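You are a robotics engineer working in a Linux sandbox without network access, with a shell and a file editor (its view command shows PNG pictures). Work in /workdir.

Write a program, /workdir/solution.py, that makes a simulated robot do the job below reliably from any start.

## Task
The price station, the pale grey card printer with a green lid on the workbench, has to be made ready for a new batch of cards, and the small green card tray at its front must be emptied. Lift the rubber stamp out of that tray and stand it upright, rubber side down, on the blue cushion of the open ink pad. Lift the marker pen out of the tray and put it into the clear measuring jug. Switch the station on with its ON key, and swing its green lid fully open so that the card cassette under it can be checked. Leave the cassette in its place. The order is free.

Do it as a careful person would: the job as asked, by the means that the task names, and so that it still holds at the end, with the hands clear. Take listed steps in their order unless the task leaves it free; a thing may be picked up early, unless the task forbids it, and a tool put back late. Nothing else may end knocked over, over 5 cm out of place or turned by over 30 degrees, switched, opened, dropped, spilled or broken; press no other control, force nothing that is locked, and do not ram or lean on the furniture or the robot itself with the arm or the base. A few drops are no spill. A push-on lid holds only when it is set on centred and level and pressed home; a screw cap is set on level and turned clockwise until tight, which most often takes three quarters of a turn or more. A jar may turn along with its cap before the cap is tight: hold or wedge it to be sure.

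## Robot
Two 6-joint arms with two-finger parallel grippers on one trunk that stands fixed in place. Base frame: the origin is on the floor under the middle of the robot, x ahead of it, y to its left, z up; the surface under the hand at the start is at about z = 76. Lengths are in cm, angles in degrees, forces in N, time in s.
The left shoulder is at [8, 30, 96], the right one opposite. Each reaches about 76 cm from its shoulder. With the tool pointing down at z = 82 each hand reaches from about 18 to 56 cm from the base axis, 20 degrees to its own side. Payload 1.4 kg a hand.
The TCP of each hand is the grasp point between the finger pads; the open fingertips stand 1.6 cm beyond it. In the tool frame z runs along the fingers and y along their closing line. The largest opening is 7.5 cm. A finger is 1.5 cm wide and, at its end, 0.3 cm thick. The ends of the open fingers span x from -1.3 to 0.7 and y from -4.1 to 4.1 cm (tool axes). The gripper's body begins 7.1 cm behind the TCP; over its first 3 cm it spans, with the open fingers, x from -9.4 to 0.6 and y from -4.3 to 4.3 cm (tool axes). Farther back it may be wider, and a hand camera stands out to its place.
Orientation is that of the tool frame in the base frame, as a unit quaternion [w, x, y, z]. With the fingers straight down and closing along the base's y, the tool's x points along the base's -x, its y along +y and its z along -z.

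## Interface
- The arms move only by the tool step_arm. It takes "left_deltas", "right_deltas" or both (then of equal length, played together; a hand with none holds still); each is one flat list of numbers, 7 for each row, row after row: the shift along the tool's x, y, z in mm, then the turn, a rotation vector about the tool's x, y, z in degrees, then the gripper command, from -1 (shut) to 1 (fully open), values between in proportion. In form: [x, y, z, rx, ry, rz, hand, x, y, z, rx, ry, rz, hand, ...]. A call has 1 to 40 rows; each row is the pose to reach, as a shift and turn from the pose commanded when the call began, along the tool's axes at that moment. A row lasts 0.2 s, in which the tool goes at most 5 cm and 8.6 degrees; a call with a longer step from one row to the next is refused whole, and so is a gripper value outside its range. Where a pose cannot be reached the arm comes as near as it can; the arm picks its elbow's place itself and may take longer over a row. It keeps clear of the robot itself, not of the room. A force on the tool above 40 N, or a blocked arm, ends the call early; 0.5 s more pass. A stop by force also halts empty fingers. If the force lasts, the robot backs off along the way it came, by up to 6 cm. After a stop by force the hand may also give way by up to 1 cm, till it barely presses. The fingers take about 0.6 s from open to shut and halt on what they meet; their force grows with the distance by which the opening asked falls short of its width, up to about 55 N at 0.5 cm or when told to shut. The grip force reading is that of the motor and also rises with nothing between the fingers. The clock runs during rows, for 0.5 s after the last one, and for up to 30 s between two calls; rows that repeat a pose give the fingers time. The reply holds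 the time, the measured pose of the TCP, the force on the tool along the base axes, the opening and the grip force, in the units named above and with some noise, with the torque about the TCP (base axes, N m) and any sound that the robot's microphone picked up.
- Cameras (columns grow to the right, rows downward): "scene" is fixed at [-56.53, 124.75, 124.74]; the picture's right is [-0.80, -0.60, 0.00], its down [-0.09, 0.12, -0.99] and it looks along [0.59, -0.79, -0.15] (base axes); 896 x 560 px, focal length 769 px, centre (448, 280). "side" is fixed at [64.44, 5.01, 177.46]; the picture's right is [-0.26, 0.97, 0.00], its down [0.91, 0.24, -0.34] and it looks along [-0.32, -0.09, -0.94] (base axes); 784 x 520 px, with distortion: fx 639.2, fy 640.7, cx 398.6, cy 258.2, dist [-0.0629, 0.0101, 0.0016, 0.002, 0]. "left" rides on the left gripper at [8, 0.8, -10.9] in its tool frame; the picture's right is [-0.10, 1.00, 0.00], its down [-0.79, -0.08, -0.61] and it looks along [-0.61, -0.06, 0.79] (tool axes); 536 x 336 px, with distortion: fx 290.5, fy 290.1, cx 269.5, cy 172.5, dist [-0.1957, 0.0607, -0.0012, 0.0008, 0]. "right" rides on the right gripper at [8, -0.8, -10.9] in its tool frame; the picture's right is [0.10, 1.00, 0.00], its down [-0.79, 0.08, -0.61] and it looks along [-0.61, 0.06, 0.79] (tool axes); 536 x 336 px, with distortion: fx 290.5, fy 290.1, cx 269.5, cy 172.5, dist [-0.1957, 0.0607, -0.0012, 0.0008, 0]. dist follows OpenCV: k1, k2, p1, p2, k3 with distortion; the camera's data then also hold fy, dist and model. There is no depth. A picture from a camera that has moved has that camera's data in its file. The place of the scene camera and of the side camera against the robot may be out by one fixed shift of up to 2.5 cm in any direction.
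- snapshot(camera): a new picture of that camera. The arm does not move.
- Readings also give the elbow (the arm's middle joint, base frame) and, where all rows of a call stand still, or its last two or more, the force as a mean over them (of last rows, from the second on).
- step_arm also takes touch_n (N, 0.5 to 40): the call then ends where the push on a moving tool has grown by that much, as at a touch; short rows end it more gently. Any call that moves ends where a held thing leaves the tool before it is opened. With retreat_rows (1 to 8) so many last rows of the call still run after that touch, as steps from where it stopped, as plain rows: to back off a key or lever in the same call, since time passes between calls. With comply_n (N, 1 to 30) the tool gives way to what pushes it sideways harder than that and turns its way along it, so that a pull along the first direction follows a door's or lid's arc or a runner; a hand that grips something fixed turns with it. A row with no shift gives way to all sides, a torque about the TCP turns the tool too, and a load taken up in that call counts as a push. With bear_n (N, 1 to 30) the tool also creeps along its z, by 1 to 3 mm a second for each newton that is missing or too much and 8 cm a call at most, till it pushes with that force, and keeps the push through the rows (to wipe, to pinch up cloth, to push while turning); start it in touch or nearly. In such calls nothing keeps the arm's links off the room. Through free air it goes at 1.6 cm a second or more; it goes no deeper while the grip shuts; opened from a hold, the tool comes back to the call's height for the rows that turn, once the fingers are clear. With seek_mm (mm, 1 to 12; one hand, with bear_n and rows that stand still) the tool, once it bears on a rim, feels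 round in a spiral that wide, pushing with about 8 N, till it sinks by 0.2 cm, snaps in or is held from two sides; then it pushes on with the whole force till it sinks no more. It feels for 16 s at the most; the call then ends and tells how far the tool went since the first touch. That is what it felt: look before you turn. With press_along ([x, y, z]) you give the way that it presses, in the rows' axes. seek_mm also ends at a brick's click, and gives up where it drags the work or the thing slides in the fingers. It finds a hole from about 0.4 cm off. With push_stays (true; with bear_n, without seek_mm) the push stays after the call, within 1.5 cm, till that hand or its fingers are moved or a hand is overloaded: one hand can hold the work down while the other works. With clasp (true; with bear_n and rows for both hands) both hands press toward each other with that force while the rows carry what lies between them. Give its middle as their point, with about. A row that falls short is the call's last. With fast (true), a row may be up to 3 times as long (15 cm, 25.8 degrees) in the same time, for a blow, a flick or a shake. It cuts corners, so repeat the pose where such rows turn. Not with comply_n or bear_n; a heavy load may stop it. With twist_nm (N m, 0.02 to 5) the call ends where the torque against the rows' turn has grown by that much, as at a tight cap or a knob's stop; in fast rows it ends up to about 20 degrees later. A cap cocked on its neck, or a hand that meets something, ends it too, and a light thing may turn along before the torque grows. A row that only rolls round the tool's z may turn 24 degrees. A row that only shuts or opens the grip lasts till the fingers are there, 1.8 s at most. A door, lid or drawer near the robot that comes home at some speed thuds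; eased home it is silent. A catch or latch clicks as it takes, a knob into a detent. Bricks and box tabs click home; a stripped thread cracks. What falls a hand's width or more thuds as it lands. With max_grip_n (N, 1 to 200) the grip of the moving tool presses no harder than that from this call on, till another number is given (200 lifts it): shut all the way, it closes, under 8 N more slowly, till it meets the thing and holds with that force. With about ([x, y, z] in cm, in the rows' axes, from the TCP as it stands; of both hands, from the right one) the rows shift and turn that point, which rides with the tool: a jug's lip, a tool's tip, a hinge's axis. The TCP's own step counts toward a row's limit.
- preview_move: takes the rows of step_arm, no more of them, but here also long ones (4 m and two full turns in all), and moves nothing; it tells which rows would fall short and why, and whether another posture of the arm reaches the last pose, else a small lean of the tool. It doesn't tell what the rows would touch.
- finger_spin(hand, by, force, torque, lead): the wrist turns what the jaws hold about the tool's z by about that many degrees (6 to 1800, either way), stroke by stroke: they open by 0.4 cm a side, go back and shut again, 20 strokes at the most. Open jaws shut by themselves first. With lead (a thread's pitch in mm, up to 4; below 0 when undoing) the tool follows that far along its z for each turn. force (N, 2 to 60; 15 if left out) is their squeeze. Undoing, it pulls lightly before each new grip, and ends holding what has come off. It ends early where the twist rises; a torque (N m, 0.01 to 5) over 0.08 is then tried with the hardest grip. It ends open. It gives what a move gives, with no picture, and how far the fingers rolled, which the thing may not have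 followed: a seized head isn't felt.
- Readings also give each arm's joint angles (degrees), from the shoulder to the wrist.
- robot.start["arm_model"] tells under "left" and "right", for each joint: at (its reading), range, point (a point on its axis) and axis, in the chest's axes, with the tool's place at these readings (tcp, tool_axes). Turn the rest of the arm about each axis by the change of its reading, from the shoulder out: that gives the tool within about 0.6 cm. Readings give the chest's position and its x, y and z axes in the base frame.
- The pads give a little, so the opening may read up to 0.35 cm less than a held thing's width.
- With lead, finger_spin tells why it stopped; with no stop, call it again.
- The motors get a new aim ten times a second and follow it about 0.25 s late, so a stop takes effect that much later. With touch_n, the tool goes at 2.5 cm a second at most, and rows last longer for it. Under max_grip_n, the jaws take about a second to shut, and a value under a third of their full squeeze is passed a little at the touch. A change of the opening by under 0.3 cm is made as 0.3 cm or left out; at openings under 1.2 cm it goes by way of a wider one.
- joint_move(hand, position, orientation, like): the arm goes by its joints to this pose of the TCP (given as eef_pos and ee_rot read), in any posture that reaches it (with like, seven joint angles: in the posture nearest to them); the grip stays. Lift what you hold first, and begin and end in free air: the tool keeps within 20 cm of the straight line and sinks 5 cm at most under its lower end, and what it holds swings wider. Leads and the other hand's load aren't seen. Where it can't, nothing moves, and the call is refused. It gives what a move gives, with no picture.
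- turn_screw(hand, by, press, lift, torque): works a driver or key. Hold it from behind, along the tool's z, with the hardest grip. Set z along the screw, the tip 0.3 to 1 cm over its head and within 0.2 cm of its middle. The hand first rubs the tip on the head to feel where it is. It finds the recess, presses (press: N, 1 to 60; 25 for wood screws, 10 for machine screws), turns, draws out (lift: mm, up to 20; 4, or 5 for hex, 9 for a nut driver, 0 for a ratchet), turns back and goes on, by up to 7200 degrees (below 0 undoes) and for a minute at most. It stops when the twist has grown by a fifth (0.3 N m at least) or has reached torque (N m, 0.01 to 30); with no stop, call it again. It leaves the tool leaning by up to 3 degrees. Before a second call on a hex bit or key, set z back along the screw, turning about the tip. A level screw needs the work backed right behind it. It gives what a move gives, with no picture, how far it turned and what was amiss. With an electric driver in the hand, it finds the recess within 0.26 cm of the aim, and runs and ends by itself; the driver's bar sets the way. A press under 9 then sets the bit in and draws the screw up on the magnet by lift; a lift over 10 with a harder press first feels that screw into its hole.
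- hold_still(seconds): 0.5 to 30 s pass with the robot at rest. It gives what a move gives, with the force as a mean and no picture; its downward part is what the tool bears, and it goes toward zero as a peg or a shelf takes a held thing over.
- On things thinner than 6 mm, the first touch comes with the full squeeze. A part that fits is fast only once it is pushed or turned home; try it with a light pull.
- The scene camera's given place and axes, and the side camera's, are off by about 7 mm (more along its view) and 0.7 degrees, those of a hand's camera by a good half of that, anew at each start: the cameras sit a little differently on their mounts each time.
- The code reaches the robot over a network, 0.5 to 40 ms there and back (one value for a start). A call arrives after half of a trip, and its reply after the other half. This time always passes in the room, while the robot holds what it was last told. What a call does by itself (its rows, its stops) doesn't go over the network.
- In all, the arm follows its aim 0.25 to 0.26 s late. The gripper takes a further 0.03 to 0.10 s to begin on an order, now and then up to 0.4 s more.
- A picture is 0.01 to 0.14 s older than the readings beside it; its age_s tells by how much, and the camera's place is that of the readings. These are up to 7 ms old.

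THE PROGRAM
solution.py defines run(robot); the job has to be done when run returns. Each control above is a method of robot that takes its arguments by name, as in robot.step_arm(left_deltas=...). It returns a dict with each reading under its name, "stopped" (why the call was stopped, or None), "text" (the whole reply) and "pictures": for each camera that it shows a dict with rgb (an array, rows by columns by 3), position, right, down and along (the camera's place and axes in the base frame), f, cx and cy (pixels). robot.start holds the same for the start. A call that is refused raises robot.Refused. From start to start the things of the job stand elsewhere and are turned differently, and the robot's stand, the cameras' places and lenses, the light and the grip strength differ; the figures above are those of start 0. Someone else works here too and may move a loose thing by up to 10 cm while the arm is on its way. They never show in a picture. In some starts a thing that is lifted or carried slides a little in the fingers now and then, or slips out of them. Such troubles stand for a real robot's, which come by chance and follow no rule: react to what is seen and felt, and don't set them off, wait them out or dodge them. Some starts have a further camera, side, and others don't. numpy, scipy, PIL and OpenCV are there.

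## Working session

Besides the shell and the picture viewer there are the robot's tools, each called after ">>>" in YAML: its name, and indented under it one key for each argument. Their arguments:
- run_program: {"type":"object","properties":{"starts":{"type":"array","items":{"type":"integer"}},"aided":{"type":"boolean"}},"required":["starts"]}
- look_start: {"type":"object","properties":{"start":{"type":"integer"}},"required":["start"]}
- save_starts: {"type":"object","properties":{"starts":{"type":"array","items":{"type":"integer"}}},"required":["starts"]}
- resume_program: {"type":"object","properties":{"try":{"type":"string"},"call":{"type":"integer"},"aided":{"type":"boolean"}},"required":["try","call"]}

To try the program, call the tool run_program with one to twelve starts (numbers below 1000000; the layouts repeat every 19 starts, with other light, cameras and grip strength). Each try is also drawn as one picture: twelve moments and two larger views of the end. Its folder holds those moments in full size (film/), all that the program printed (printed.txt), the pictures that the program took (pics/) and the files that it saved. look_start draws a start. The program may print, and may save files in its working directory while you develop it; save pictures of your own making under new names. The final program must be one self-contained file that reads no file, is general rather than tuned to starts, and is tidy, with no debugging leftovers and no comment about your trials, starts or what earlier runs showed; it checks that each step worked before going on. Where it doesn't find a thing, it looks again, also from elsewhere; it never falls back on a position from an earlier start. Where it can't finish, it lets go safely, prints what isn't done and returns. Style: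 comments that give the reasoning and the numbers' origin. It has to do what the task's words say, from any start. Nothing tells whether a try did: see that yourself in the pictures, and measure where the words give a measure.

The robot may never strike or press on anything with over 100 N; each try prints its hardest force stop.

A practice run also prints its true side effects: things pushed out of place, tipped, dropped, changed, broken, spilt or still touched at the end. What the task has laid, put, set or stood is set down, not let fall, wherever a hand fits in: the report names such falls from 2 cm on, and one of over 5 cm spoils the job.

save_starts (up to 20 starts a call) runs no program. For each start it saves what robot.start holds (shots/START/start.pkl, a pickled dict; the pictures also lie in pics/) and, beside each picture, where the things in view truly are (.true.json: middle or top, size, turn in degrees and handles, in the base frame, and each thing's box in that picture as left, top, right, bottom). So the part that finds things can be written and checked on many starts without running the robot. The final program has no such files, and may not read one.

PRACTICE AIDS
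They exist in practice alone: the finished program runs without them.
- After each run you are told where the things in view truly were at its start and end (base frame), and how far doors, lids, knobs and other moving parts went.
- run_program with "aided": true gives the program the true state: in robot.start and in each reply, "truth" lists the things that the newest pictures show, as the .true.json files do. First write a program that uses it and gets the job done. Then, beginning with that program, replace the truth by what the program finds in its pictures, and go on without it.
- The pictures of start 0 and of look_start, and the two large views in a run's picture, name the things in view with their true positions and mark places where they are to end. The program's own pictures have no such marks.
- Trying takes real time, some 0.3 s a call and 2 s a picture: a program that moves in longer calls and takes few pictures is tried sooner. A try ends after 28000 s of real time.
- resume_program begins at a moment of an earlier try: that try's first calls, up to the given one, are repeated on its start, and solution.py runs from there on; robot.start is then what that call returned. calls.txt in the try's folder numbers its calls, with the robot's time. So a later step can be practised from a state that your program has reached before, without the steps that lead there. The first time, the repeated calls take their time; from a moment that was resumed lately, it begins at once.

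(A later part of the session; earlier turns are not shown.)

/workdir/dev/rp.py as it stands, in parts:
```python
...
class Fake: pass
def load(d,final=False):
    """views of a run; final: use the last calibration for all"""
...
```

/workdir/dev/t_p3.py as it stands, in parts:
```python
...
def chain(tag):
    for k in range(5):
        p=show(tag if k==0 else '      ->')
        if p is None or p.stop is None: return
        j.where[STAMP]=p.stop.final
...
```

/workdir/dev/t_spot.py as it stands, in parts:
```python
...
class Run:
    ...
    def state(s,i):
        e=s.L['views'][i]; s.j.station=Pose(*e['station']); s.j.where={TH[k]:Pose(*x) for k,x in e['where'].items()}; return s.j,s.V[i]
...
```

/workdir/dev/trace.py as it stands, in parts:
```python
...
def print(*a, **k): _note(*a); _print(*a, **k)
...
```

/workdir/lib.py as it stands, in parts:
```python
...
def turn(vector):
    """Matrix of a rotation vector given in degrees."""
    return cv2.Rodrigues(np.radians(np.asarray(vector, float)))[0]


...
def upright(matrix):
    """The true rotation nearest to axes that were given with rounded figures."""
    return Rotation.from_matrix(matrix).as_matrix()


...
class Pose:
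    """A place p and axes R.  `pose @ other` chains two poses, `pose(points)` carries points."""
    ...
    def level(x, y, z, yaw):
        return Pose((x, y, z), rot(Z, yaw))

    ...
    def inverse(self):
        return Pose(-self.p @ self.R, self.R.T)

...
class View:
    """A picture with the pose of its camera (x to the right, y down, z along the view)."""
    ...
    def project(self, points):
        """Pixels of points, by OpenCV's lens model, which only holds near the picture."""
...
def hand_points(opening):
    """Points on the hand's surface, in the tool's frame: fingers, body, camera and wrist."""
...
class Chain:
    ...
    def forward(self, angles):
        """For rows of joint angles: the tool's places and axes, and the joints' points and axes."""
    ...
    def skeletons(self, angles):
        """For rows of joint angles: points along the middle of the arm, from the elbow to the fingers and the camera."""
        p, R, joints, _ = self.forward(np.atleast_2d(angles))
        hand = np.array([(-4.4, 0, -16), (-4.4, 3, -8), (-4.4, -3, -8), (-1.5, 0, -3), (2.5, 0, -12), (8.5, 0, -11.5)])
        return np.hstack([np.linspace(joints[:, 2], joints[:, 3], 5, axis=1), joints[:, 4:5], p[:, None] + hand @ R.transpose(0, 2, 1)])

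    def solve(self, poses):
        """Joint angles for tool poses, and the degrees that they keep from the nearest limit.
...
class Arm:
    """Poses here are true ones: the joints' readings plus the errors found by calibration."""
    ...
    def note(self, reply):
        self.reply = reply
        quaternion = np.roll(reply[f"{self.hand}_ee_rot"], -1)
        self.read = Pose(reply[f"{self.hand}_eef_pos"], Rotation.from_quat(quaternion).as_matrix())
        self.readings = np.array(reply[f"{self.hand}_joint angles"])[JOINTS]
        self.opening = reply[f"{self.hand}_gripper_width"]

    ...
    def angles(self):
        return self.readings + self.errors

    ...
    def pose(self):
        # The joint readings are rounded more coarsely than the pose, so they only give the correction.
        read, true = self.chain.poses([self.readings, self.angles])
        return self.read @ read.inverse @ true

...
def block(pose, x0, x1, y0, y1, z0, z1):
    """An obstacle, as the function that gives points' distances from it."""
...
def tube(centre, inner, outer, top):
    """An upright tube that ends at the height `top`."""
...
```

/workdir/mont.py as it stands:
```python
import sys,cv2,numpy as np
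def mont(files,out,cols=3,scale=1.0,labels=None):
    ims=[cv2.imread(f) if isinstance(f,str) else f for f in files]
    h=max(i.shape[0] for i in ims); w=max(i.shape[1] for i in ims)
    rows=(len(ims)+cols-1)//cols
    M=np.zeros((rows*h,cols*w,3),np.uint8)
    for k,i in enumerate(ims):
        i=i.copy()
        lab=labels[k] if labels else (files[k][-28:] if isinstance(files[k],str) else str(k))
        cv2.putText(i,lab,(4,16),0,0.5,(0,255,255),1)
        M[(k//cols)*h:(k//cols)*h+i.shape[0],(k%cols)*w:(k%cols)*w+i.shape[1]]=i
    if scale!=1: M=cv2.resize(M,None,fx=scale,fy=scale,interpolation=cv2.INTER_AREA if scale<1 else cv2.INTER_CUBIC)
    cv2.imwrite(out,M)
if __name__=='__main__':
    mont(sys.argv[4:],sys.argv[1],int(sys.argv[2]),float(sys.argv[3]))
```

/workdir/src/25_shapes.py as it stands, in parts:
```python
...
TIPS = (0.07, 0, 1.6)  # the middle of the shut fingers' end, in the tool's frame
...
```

View /workdir/v/a.png

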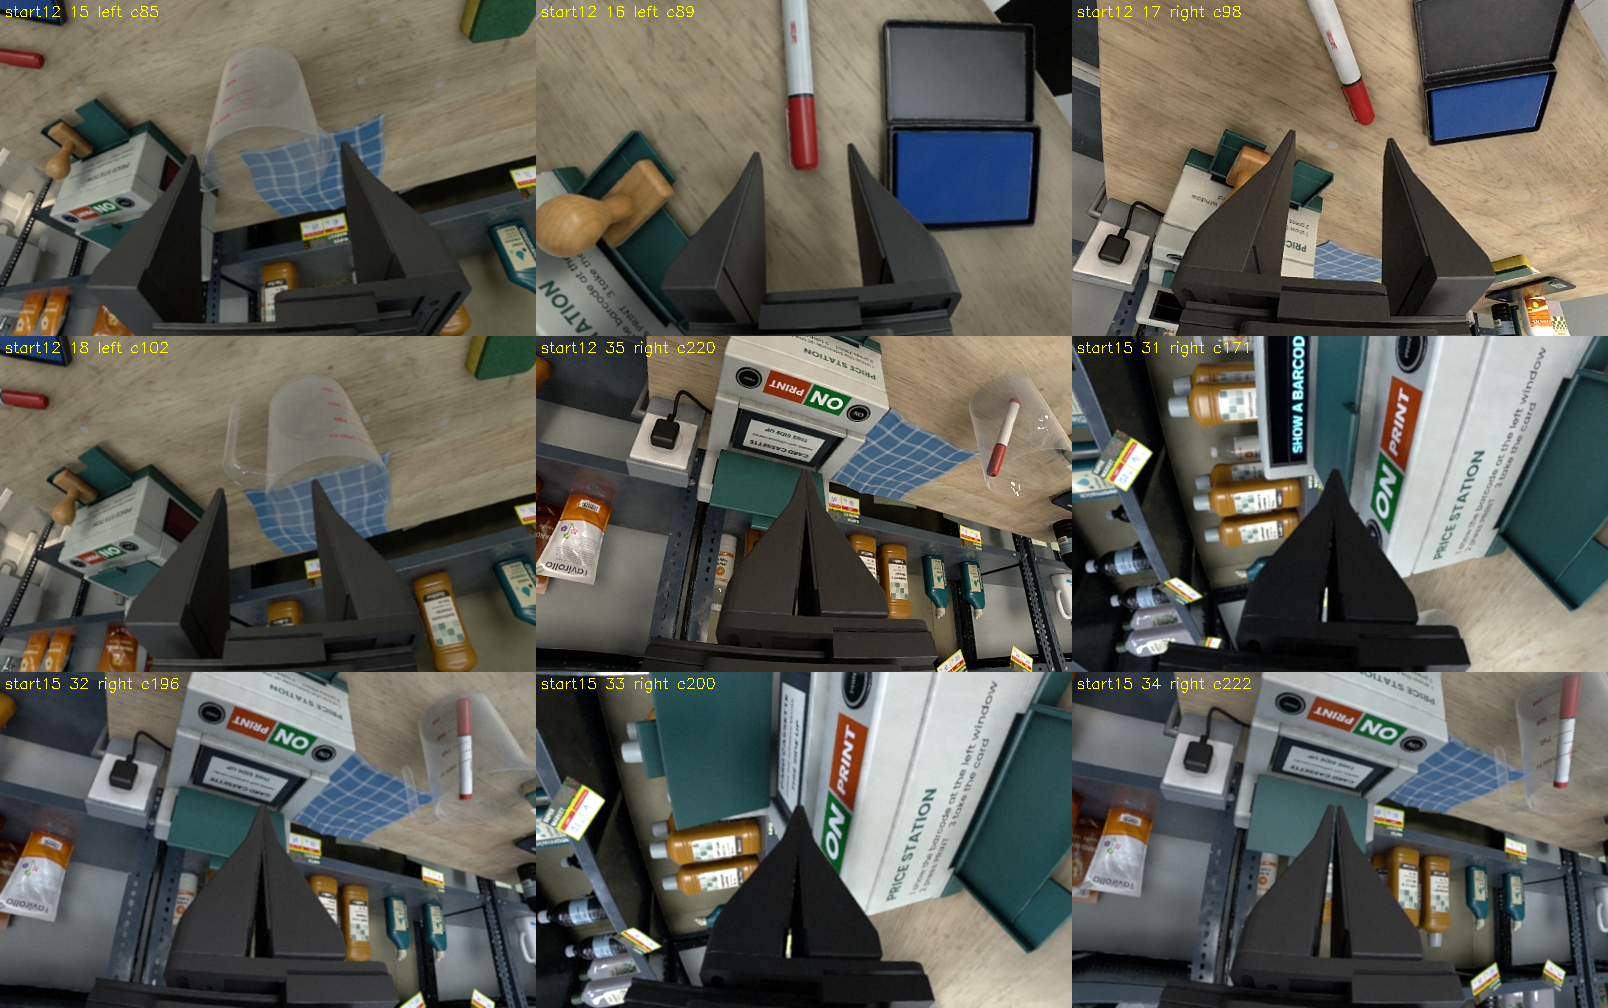

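```bash
cd /workdir; sed -n '/def raise_lid/,/the whole/p' src_ctx4/60_steps.py; grep -n "LID\|HINGE" src_ctx4/25_shapes.py; cd dev; cat > t_lc.py <<'E'
from t_spot import *
for d in sys.argv[1:]:
    R=Run(d); tr=open(f'/workdir/runs/{d}/trace.txt').read().split('\n')
    i=[k for k,l in enumerate(tr) if 'raised' in l][0]; a=int(tr[i-1].split()[0]); z=int(tr[i].split()[0]); st=list(map(float,tr[i-1].split()[3:])); S=Pose.level(*st)
    print(d,tr[i-1],'->',tr[i+1],tr[i+2])
    for n,k,kw,r in R.L['calls']:
        if a<=n<=z-4:
            arm=R.b.right; arm.note(r); arm.errors=R.L['errors']['right']; P=S.inverse@arm.pose; t=P(TIPS)
            print('  ',n,'tip %.1f %.1f %.1f'%tuple(t),'F %.0f %.0f'%(r['right_ft_force'][0],r['right_ft_force'][2]),'w%.1f'%arm.opening,'g%.0f'%r['right_finger_force'],'click' if 'click' in r['text'] else '',end=' |' if n%3 else '\n')
    print()
E
python3 t_lc.py 014_start5 014_start7 014_start8 014_start9 014_start10 025_start12 025_start13 025_start14
```

```text
    def raise_lid(self):
        """Prise the lid off its catch by opening the fingers under its tab, then push it round to its stop.

        A pull that frees the catch would drag the station along; the fingers' force stays within it.
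        """
        def way(R):
            """The shut fingertips over the labels, on them, and then under the lid as it swings."""
            places = [(-1.5, 0, 15), (0, 0, 13.1), *(lid(angle)(LID_INSIDE) for angle in np.linspace(20, LID_STOP, 10))]
            return [Pose.pinned(TIPS, np.array(place), R) for place in places]

        def advance(x, most):
            """Straight ahead, until the fingertips are so far along the station."""
            arm.slide(arm.pose.moved(min(x - station.inverse(arm.pose(TIPS))[0], most) * station.R @ X), pace=0.5)

        arm = self.operator
        over, on_deck, *swing = self.easiest([way(pointing(tilt, yaw, roll)) for tilt in (70, 62)
                                              for yaw in (0, 10, -10) for roll in (90, -90)])
        self.make_way(arm)
        arm.set_opening(0)
        self.travel(arm, self.station @ over)
        self.note_station(self.view(arm))
        station, self.lid_angle = self.station, LID_STOP
        try:
            arm.settle(station @ on_deck)
            arm.slide(station @ on_deck.moved(-1.1 * Z), pace=0.5)  # aiming under the deck keeps them down on it
            advance(2.4, 3)  # under the tab, and short of the lid's rim
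            upward = arm.pose.R[:, 1] * np.sign(arm.pose.R[2, 1])
            for opening in (1.5, 3, 4.5):  # the hand rises by half of that, so the lower finger stays on the deck
                arm.grip = 2 * opening / FULL_OPENING - 1
                arm.follow(arm.chain.solve([arm.pose.moved(0.75 * upward)])[0], max_grip_n=200)
            if arm.opening < 3:
                raise Mishap("the lid's catch did not give")
            arm.set_opening(0)  # the lid stays at about 28 degrees, held by its hinge's friction
            arm.settle(station @ swing[0], within=0.3)
            arm.follow(arm.chain.solve([station @ tool for tool in swing[1:]])[0])
            # The soft arm trails by the hinge's drag, which these steps take up.  At the stop each adds
            # under 1 N: far from the 10 N at which the station slides.
            for _ in range(5):
                advance(lid(LID_STOP + 3)(LID_INSIDE)[0], 1.5)
        finally:
            arm.slide(arm.pose.moved(-9 * station.R @ X))

    # ---------------------------------------------------------------------------------- the whole
46:LID = [Part(STATION[5].points, TEAL, 0.15)]
47:HINGE, LID_STOP = np.array([11.6, 0, 13.7]), 92
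48:LID_INSIDE = (4.7, 0, 13.35)  # where the lid is pushed: 1.8 cm behind its edge, so that the fingers cannot slip over it
53:    return Pose.pinned(HINGE, HINGE, rot(Y, angle))
014_start5 197 station v36 61.6 -15.9 76.1 0.9 -> 220 station v37 62.9 -15.9 76.2 0.5 220 lid False
   198 tip -0.1 0.1 13.3 F -4 3 w0.0 g37 
   199 tip -0.0 0.1 13.3 F -5 2 w0.0 g37  |   200 tip 0.0 0.1 13.3 F -4 4 w0.0 g36  |   201 tip 0.1 0.1 13.2 F -4 1 w0.0 g36 
   202 tip 0.1 0.1 13.2 F -4 2 w0.0 g37  |   203 tip 0.4 0.2 13.2 F -5 5 w0.0 g37  |   204 tip 2.1 0.7 13.3 F -6 6 w0.0 g36 
   205 tip 2.6 0.7 14.1 F -4 3 w1.5 g0  |   206 tip 2.9 0.7 14.8 F -4 3 w2.9 g0  |   207 tip 3.2 0.7 15.5 F -4 2 w4.5 g0 
   208 tip 2.7 0.5 13.8 F -4 3 w0.0 g9  |   209 tip 3.6 0.3 13.3 F -12 3 w0.0 g9  |   210 tip 5.6 -0.7 15.6 F -5 1 w0.0 g9 
   211 tip 11.7 0.3 22.2 F -13 0 w0.0 g10  |   212 tip 11.9 0.2 22.3 F -8 0 w0.0 g9  |   213 tip 11.9 0.2 22.3 F -8 0 w0.0 g9 

014_start7 177 station v32 54.3 -12.1 76.1 0.8 -> 196 station v33 54.4 -12.1 76.1 0.2 196 lid True
   178 tip -0.3 -0.1 12.9 F -4 2 w0.0 g4  |   179 tip 0.1 0.1 13.1 F -1 2 w0.0 g5  |   180 tip 0.3 0.2 12.9 F -2 4 w0.0 g5 
   181 tip 2.3 0.4 12.9 F -5 3 w0.0 g5  |   182 tip 2.7 0.5 13.7 F -5 1 w1.5 g0  |   183 tip 2.8 0.5 14.4 F -5 1 w2.9 g0 
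   184 tip 3.1 0.5 15.1 F -3 1 w4.5 g0  |   185 tip 3.0 0.0 14.0 F -1 0 w0.0 g46  |   186 tip 4.9 -0.0 15.5 F -3 1 w0.0 g46 
   187 tip 11.4 0.1 20.7 F -6 0 w0.0 g46  |   188 tip 11.8 0.1 20.3 F -8 1 w0.0 g46  |   189 tip 11.8 0.1 20.3 F -8 0 w0.0 g46 

014_start8 250 station v44 60.2 -12.0 76.0 -0.9 -> 269 station v45 60.5 -12.1 75.9 -0.2 269 lid False
   251 tip -0.3 -0.1 12.8 F -3 2 w0.0 g30  |   252 tip 0.1 0.0 13.1 F -4 2 w0.0 g30 
   253 tip 0.2 0.1 12.8 F -3 3 w0.0 g31  |   254 tip 2.2 0.5 12.8 F -4 3 w0.0 g31  |   255 tip 2.7 0.6 13.6 F -3 1 w1.5 g0 
   256 tip 3.1 0.6 14.3 F -3 1 w3.0 g0  |   257 tip 3.4 0.5 15.0 F -3 0 w4.5 g0  |   258 tip 3.2 0.2 13.9 F -1 1 w0.0 g46 
   259 tip 4.9 -0.2 15.6 F -5 1 w0.0 g46  |   260 tip 11.4 0.2 20.7 F -7 -0 w0.0 g46  |   261 tip 11.6 0.2 20.1 F -10 0 w0.0 g46 
   262 tip 11.6 0.2 19.5 F -11 0 w0.0 g46  |
014_start9 179 station v34 56.0 -17.0 76.1 0.5 -> 201 station v35 55.8 -17.0 76.0 0.6 201 lid True
   180 tip -0.4 0.1 12.8 F -3 3 w0.0 g30 
   181 tip 0.1 -0.0 13.0 F -0 1 w0.0 g30  |   182 tip 0.1 0.0 13.0 F -0 0 w0.0 g30  |   183 tip 0.0 0.0 13.0 F 2 -1 w0.0 g30 
   184 tip 0.1 0.1 12.8 F -1 3 w0.0 g30  |   185 tip 2.0 0.2 12.9 F -4 3 w0.0 g30  |   186 tip 2.6 0.2 13.7 F -2 1 w1.5 g0 
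   187 tip 3.0 0.2 14.4 F -1 -1 w3.0 g0  |   188 tip 3.3 0.2 15.1 F -0 -0 w4.5 g0  |   189 tip 3.1 0.2 14.3 F 1 -1 w0.0 g46 
   190 tip 4.7 -0.1 15.4 F -3 -2 w0.0 g46  |   191 tip 5.0 -0.0 15.7 F -4 -1 w0.0 g46  |   192 tip 11.4 0.0 21.0 F -5 0 w0.0 g46 
   193 tip 11.7 0.1 20.7 F -8 1 w0.0 g46  |   194 tip 11.6 0.1 20.4 F -8 2 w0.0 g46  |
014_start10 185 station v32 55.7 -16.7 76.1 0.7 -> 204 station v33 55.7 -16.6 76.1 0.8 204 lid True
   186 tip -0.4 0.0 13.0 F -5 4 w0.0 g42 
   187 tip 0.0 0.0 13.1 F -4 1 w0.0 g42  |   188 tip 0.2 0.1 13.0 F -2 3 w0.0 g41  |   189 tip 2.3 0.4 13.0 F -4 2 w0.0 g42 
   190 tip 2.7 0.5 13.8 F -5 1 w1.5 g0  |   191 tip 2.7 0.5 14.5 F -6 1 w3.0 g0  |   192 tip 3.0 0.5 15.2 F -7 2 w4.5 g0 
   193 tip 2.9 0.1 14.0 F -3 1 w0.0 g42  |   194 tip 4.9 0.2 16.0 F -4 1 w0.0 g42  |   195 tip 11.4 0.0 20.6 F -6 -0 w0.0 g42 
   196 tip 11.7 -0.0 20.3 F -7 -0 w0.0 g41  |   197 tip 11.7 -0.0 20.2 F -9 0 w0.0 g42  |
025_start12 196 station v34 55.6 -13.7 76.0 1.0 -> 220 station v35 58.7 -13.8 75.6 0.1 220 lid False
   197 tip -0.4 -0.2 13.1 F -2 4 w0.0 g23  |   198 tip 0.1 -0.0 13.8 F 0 0 w0.0 g23 
   199 tip 0.3 0.2 12.6 F -1 3 w0.0 g23  |   200 tip 2.2 0.2 12.5 F -3 2 w0.0 g23  |   201 tip 2.6 0.3 13.4 F -3 1 w1.5 g0 
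   202 tip 2.7 0.2 14.1 F -9 3 w2.9 g0  |   203 tip 3.1 0.3 15.0 F -6 0 w4.5 g0  |   204 tip 2.9 0.1 14.1 F -2 1 w0.0 g4 
   205 tip 2.1 -0.1 14.7 F 3 -2 w0.0 g5  |   206 tip 1.7 -0.0 15.3 F 4 -2 w0.0 g4  |   207 tip 4.2 0.4 17.1 F -12 3 w0.0 g5 
   208 tip 5.0 0.0 16.1 F -12 6 w0.0 g4  |   209 tip 4.8 -0.1 15.3 F -12 4 w0.0 g5  |   210 tip 4.8 -0.2 15.0 F -13 3 w0.0 g5 
   211 tip 12.4 0.3 21.3 F -7 -1 w0.0 g4  |   212 tip 12.2 0.2 20.9 F 2 -0 w0.0 g5  |   213 tip 12.0 0.2 20.3 F 5 -0 w0.0 g4 

025_start13 218 station v41 60.9 -16.8 76.1 0.5 -> 240 station v42 62.4 -16.7 76.1 -0.8 240 lid False
   219 tip -0.4 0.1 13.3 F -3 1 w0.0 g44 
   220 tip 0.0 -0.1 13.6 F -6 3 w0.0 g44  |   221 tip 0.3 0.0 12.8 F -6 4 w0.0 g45  |   222 tip 2.3 0.2 12.8 F -5 2 w0.0 g45 
   223 tip 2.6 0.2 13.6 F -7 1 w1.4 g0  |   224 tip 2.7 0.2 14.3 F -8 1 w2.9 g0  |   225 tip 3.1 0.3 15.2 F -7 1 w4.5 g0 
   226 tip 3.0 -0.1 14.0 F -4 1 w0.0 g31  |   227 tip 2.1 -0.3 14.3 F 4 -4 w0.0 g31  |   228 tip 1.8 0.0 15.5 F 4 -3 w0.0 g31 
   229 tip 4.1 0.2 17.1 F -13 4 w0.0 g31  |   230 tip 4.9 -0.1 15.8 F -14 4 w0.0 g32  |   231 tip 11.9 -0.1 19.9 F -7 -0 w0.0 g32 
   232 tip 11.9 -0.1 19.9 F -6 -0 w0.0 g32  |   233 tip 11.9 -0.2 19.9 F -4 1 w0.0 g31  |
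025_start14 222 station v42 55.6 -17.3 76.3 0.6 -> 244 station v43 57.5 -16.8 76.0 -0.0 244 lid False
   223 tip -0.5 0.0 13.1 F -3 3 w0.0 g41  |   224 tip 0.1 0.0 13.7 F -3 2 w0.0 g42  |   225 tip 0.4 0.1 12.8 F -2 3 w0.0 g42 
   226 tip 2.2 0.3 12.9 F -5 4 w0.0 g42  |   227 tip 2.6 0.3 13.7 F -6 1 w1.4 g0  |   228 tip 2.6 0.3 14.4 F -8 0 w2.9 g0 
   229 tip 3.0 0.4 15.1 F -5 1 w4.5 g0  |   230 tip 3.0 -0.1 14.1 F -2 2 w0.0 g21  |   231 tip 2.0 -0.0 14.6 F 3 -2 w0.0 g21 
   232 tip 1.8 0.0 15.1 F 3 -1 w0.0 g20  |   233 tip 4.1 0.3 16.4 F -14 4 w0.0 g21  |   234 tip 5.0 -0.1 15.8 F -12 2 w0.0 g22 
   235 tip 11.9 0.2 20.3 F -7 1 w0.0 g21  |   236 tip 11.9 0.2 20.3 F -6 1 w0.0 g21  |   237 tip 11.9 0.2 20.4 F -5 0 w0.0 g21 
```

```bash
cd /workdir/dev; cat > t_hit.py <<'E'
from t_spot import *
R=Run('025_start12'); L=R.L; arm=R.b.left; arm.errors=L['errors']['left']
calls={n:(kw,r) for n,k,kw,r in L['calls']}
jug=np.array([53.9,13.1,76]); H=Pose.level(*jug,-82)
j,v=R.state(16); S=j.station
obs=dict(jug=tube(jug,5.2,6.3,90.5),handle=block(H,5,10,-1,1,2,13.5),tray=block(S,-9.6,0,-6.2,6.2,0,3.1),body=block(S,-2.4,18,-9.2,9.2,0,12.8))
pts=hand_points(4.5)
for n,prev in ((87,86),(94,93)):
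    arm.note(calls[prev][1]); P0=arm.pose
    for i,row in enumerate(np.array(calls[n][0]['left_deltas']).reshape(-1,7)):
        P=P0@Pose(row[:3]/10,turn(row[3:6])); q=arm.chain.solve([P])[0]; sk=arm.chain.skeletons(q)[0][:6]
        if (n==87 and i>9) or (n==94 and i<22): print(n,i,P.p,' '.join('%s %.1f(%s)/%.1f'%(k,o(P(pts)).min(),','.join('%.0f'%x for x in pts[o(P(pts)).argmin()]),o(sk).min()) for k,o in obs.items()))
for n in (90,91,92,93,109,110,111,112,113,114,115):
    arm.note(calls[n][1]); P=arm.pose; print(n,P.p,calls[n][1]['left_ft_force'],calls[n][1]['left_wrist_torque'],' '.join('%s %.1f(%s)'%(k,o(P(pts)).min(),','.join('%.0f'%x for x in pts[o(P(pts)).argmin()])) for k,o in obs.items()))
E
python3 t_hit.py; ls ../runs/025_start12/film; python3 - <<'E'
import cv2,glob
f=sorted(glob.glob('/workdir/runs/025_start12/film/*'))
im=cv2.imread(f[7]); print(f[7],im.shape); cv2.imwrite('/workdir/v/a.png',cv2.resize(im[150:480,330:720],None,fx=3,fy=3,interpolation=cv2.INTER_CUBIC))
E
```

```text
87 10 [41.01 -3.01 91.4 ] jug 3.9(-9,6,-7)/16.0 handle 7.3(-9,-2,-7)/16.9 tray 11.8(-0,-2,2)/28.6 body 8.6(-9,-6,-7)/18.7
87 11 [40.54 -4.65 90.75] jug 4.3(-9,6,-7)/15.3 handle 6.6(-9,-2,-7)/15.9 tray 11.2(-0,-2,2)/27.1 body 6.9(-9,-6,-7)/17.2
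87 12 [40.05 -6.24 90.08] jug 5.5(-9,6,-7)/14.6 handle 6.5(-9,-2,-7)/14.9 tray 10.6(-0,-2,2)/25.6 body 5.3(-9,-6,-7)/15.7
87 13 [39.53 -7.77 89.39] jug 7.2(-9,6,-7)/14.2 handle 6.9(-9,-2,-7)/14.1 tray 10.0(-0,-2,2)/24.0 body 3.8(-9,-6,-7)/14.3
87 14 [38.99 -9.24 88.68] jug 8.5(-8,0,-12)/13.9 handle 7.8(-9,-6,-7)/13.4 tray 9.5(-0,-2,2)/22.5 body 2.9(-9,-6,-7)/13.0
87 15 [ 38.42 -10.65  87.93] jug 9.1(-8,0,-12)/13.8 handle 8.7(-9,-6,-7)/12.9 tray 9.1(-1,-2,1)/21.1 body 3.0(-9,-6,-7)/11.7
87 16 [ 38.53 -10.79  85.42] jug 7.8(-8,0,-18)/12.4 handle 8.5(-8,0,-12)/11.1 tray 6.9(-3,-2,-1)/18.6 body 2.9(-9,-6,-7)/9.4
87 17 [ 38.52 -10.85  82.92] jug 6.3(-8,0,-18)/11.3 handle 7.3(-8,0,-18)/9.6 tray 4.8(-4,-2,-3)/16.1 body 2.9(-9,-6,-7)/7.2
87 18 [ 38.52 -10.85  82.92] jug 6.3(-8,0,-18)/11.3 handle 7.3(-8,0,-18)/9.6 tray 4.8(-4,-2,-3)/16.1 body 2.9(-9,-6,-7)/7.2
94 0 [ 38.1  -12.04  80.98] jug 6.5(-8,0,-24)/11.7 handle 6.7(-8,0,-18)/9.5 tray 2.9(-9,-6,-7)/13.8 body 3.2(-9,-6,-7)/5.7
94 1 [ 38.17 -12.    83.48] jug 7.1(-8,0,-18)/12.3 handle 7.6(-8,0,-18)/10.5 tray 5.4(-9,-6,-7)/16.3 body 3.1(-9,-6,-7)/7.5
94 2 [ 38.13 -11.87  85.99] jug 8.5(-8,0,-18)/13.3 handle 9.2(-8,0,-12)/11.9 tray 7.6(-3,-2,-1)/18.7 body 3.2(-9,-6,-7)/9.7
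94 3 [ 37.97 -11.64  88.5 ] jug 10.0(-8,0,-12)/14.7 handle 9.9(-9,-6,-7)/13.7 tray 9.8(-1,-2,1)/21.3 body 3.4(-9,-6,-7)/12.1
94 4 [39.84 -9.51 89.43] jug 8.1(-8,0,-12)/13.6 handle 7.2(-9,-6,-7)/13.2 tray 9.8(-0,-2,2)/22.9 body 2.6(-9,-6,-7)/13.1
94 5 [41.57 -7.27 90.34] jug 5.7(-9,2,-7)/13.2 handle 5.0(-9,-6,-7)/13.4 tray 10.2(-0,-2,2)/24.8 body 4.4(-9,-6,-7)/14.8
94 6 [43.14 -4.93 91.24] jug 3.5(-9,2,-7)/13.4 handle 4.3(-9,-6,-7)/14.3 tray 10.9(-0,-2,2)/26.9 body 6.3(-4,-2,-3)/16.8
94 7 [44.56 -2.5  92.11] jug 2.8(-9,6,-7)/14.3 handle 4.9(-9,-2,-7)/15.3 tray 12.1(-0,-2,2)/29.1 body 6.3(-2,-2,-0)/19.2
94 8 [45.81  0.   92.97] jug 3.4(-9,6,-7)/15.5 handle 6.0(-9,-2,-7)/16.5 tray 13.7(-0,-2,2)/31.4 body 6.3(-0,-2,2)/21.7
94 9 [46.9   2.57 93.81] jug 4.1(-4,2,-3)/17.1 handle 6.2(-3,-2,-1)/18.0 tray 15.7(-0,-2,2)/33.8 body 7.3(-0,-2,2)/24.2
94 10 [47.82  5.19 94.64] jug 3.8(-2,2,-0)/18.0 handle 6.0(-0,-2,2)/19.8 tray 17.7(1,-3,2)/36.3 body 9.0(1,-3,2)/26.9
94 11 [48.56  7.84 95.45] jug 3.2(-0,2,2)/18.8 handle 5.9(-0,-2,2)/21.8 tray 19.9(1,-3,2)/38.8 body 11.3(1,-3,2)/29.6
94 12 [49.13 10.53 96.24] jug 3.5(-0,2,2)/19.9 handle 6.3(-0,-2,2)/24.0 tray 22.3(1,-3,2)/41.3 body 13.9(1,-3,2)/32.3
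94 13 [49.52 13.23 97.02] jug 4.2(-0,2,2)/21.3 handle 7.8(-0,-2,2)/26.3 tray 24.7(1,-3,2)/43.9 body 16.6(1,-3,2)/35.0
94 14 [49.74 15.94 97.79] jug 5.0(-0,2,2)/22.8 handle 9.8(1,-3,2)/28.7 tray 27.2(1,-3,2)/46.4 body 19.3(1,-3,2)/37.6
94 15 [49.78 18.64 98.54] jug 6.1(-0,2,2)/24.6 handle 12.0(1,-3,2)/31.1 tray 29.8(1,-3,2)/49.0 body 22.1(1,-3,2)/40.3
94 16 [49.65 21.32 99.27] jug 7.8(-0,2,2)/26.5 handle 14.5(1,-3,2)/33.5 tray 32.4(1,-3,2)/51.5 body 24.8(1,-3,2)/42.9
94 17 [ 49.35  23.96 100.  ] jug 9.3(1,-3,2)/28.5 handle 17.0(1,-3,2)/36.0 tray 34.9(1,-3,2)/53.9 body 27.6(1,-3,2)/45.4
94 18 [ 48.87  26.56 100.71] jug 11.0(1,-3,2)/30.5 handle 19.6(1,-3,2)/38.4 tray 37.5(1,-3,2)/56.3 body 30.3(1,-3,2)/47.9
94 19 [ 48.24  29.11 101.41] jug 13.0(1,-3,2)/32.6 handle 22.2(1,-3,2)/40.7 tray 40.0(1,-3,2)/58.6 body 33.0(1,-3,2)/50.3
94 20 [ 47.44  31.59 102.11] jug 15.2(1,-3,2)/34.7 handle 24.8(1,-3,2)/43.1 tray 42.4(1,-3,2)/60.8 body 35.6(1,-3,2)/52.7
94 21 [ 46.5   33.99 102.79] jug 17.5(1,-3,2)/36.8 handle 27.4(1,-3,2)/45.3 tray 44.8(1,-3,2)/62.8 body 38.2(1,-3,2)/55.0
90 [ 37.27 -10.85  79.39] [-1.8, 2.1, 2.0] [0.05, -0.03, -0.07] jug 5.4(-8,0,-24) handle 6.7(-6,-3,-18) tray 2.4(-9,-6,-7) body 4.1(-9,-6,-7)
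91 [ 37.32 -10.94  79.13] [-10.7, 7.7, 4.9] [0.18, 0.09, 0.07] jug 5.1(-8,0,-24) handle 6.6(-6,-3,-18) tray 2.1(-9,-6,-7) body 4.0(-9,-6,-7)
92 [ 37.34 -10.97  79.08] [-11.2, 8.7, 9.9] [0.26, -0.18, 0.32] jug 5.1(-8,0,-24) handle 6.6(-6,-3,-18) tray 2.1(-9,-6,-7) body 4.0(-9,-6,-7)
93 [ 37.91 -12.    78.5 ] [-2.7, 2.9, 10.5] [-0.07, -0.61, 0.62] jug 4.5(-8,0,-24) handle 6.1(-8,0,-24) tray 0.9(-9,-6,-7) body 3.4(-9,-6,-7)
109 [ 37.49 -11.16  78.16] [0.3, -0.2, 1.4] [0.04, 0.02, 0.0] jug 4.2(-8,0,-24) handle 6.1(-8,0,-24) tray 1.7(-9,-6,-7) body 3.9(-9,-6,-7)
110 [ 37.48 -11.16  78.08] [0.4, 0.5, 2.4] [0.13, -0.01, 0.01] jug 4.2(-8,0,-24) handle 6.1(-8,0,-24) tray 1.7(-9,-6,-7) body 3.9(-9,-6,-7)
111 [ 37.5  -11.14  78.06] [-4.9, 2.7, 3.3] [0.01, -0.08, 0.01] jug 4.1(-8,0,-24) handle 6.0(-8,0,-24) tray 1.7(-9,-6,-7) body 3.8(-9,-6,-7)
112 [ 37.49 -11.15  78.04] [-1.7, 1.5, 3.4] [0.12, 0.02, 0.07] jug 4.2(-8,0,-24) handle 6.0(-8,0,-24) tray 1.7(-9,-6,-7) body 3.8(-9,-6,-7)
113 [ 37.47 -11.14  78.05] [2.7, 0.0, 1.9] [0.0, 0.03, -0.04] jug 3.9(-8,0,-24) handle 5.9(-8,0,-24) tray 1.7(-9,-6,-7) body 3.9(-9,-6,-7)
114 [ 37.43 -11.05  78.  ] [2.7, -0.5, 3.7] [0.07, 0.03, 0.01] jug 3.9(-8,0,-24) handle 5.8(-8,0,-24) tray 1.8(-9,-6,-7) body 3.9(-9,-6,-7)
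115 [ 36.68 -10.27  79.23] [1.4, 0.4, -2.7] [-0.08, 0.04, 0.03] jug 5.6(-8,0,-24) handle 6.8(-6,-3,-18) tray 2.7(-9,-6,-7) body 4.6(-9,-6,-7)
00_0s.png
01_27s.png
02_48s.png
03_73s.png
04_100s.png
05_133s.png
06_158s.png
07_199s.png
08_252s.png
09_316s.png
10_371s.png
11_458s.png
/workdir/runs/025_start12/film/07_199s.png (400, 640, 3)
```

View /workdir/v/a.png

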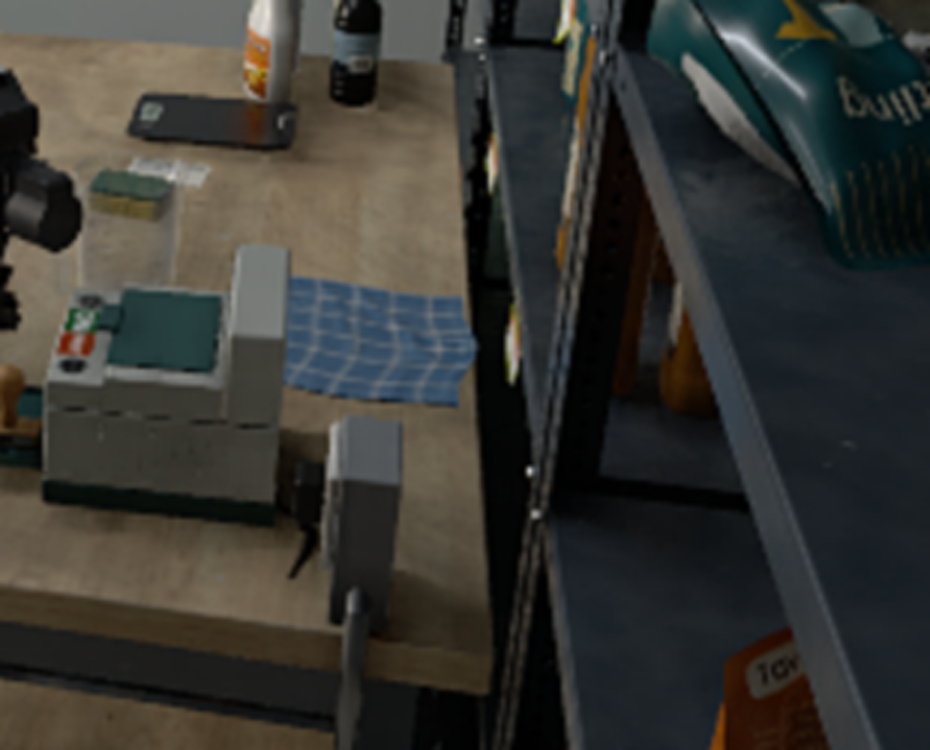

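```bash
cd /workdir/dev; cat > t_hand.py <<'E'
from rp import *
import json
ims=[]
for s in (0,3,5):
    st=pickle.load(open(f'/workdir/shots/{s}/start.pkl','rb')); r=Fake(); r.start=st
    for cam in ('scene','side'):
        if cam not in st['pictures']: continue
        p=st['pictures'][cam]; v=View(p,Pose(p['position'],upright(np.transpose([p[k] for k in ('right','down','along')]))))
        for h in ('left','right'):
            a=Arm(r,h); S=5; im=cv2.resize((255*(p['rgb'][...,::-1]/255.)**.55).astype('u1'),None,fx=S,fy=S,interpolation=cv2.INTER_CUBIC)
            for u in v.project(a.pose(hand_points(7.5))): cv2.circle(im,tuple((u*S+2).astype(int)),3,(0,255,0),-1)
            for u in v.project(a.chain.forward(a.angles[None])[2][0]): cv2.circle(im,tuple((u*S+2).astype(int)),5,(0,0,255),-1)
            c=(v.project(a.pose((-3,0,-12)))*S).astype(int); im=np.pad(im,((500,500),(500,500),(0,0))); ims.append(im[c[1]+100:c[1]+900,c[0]+100:c[0]+900])
            if s==0 and cam=='scene': print(h,a.pose.inverse(a.chain.forward(a.angles[None])[2][0]), a.chain.forward(a.angles[None])[3][0]@a.pose.R)
mont(ims[:4],'/workdir/v/a.png',2,1)
im=cv2.imread('/workdir/runs/025_start12/film/07_199s.png'); cv2.imwrite('/workdir/v/b.png',cv2.resize((255*(im[90:330,190:450]/255.)**.6).astype('u1'),None,fx=4,fy=4,interpolation=cv2.INTER_CUBIC))
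E
python3 t_hand.py
```

```text
left [[ 33.72  -0.2   -3.42]
 [ 31.71  -0.16  -7.5 ]
 [ 19.85   0.06 -31.09]
 [ -4.37   0.06 -24.02]
 [ -8.32   0.02 -16.62]
 [ -4.36   0.   -13.09]] [[ 0.   -0.01  1.  ]
 [ 0.    1.    0.01]
 [ 0.    1.    0.01]
 [ 0.    1.    0.01]
 [-1.    0.    0.  ]
 [-0.    0.   -1.  ]]
right [[ 33.76   0.26  -3.57]
 [ 31.75   0.24  -7.65]
 [ 19.8    0.09 -31.2 ]
 [ -4.38   0.01 -24.05]
 [ -8.34   0.02 -16.65]
 [ -4.38   0.03 -13.12]] [[-0. -0. -1.]
 [-0.  1. -0.]
 [-0.  1. -0.]
 [-0.  1. -0.]
 [ 1.  0. -0.]
 [ 0.  0.  1.]]
```

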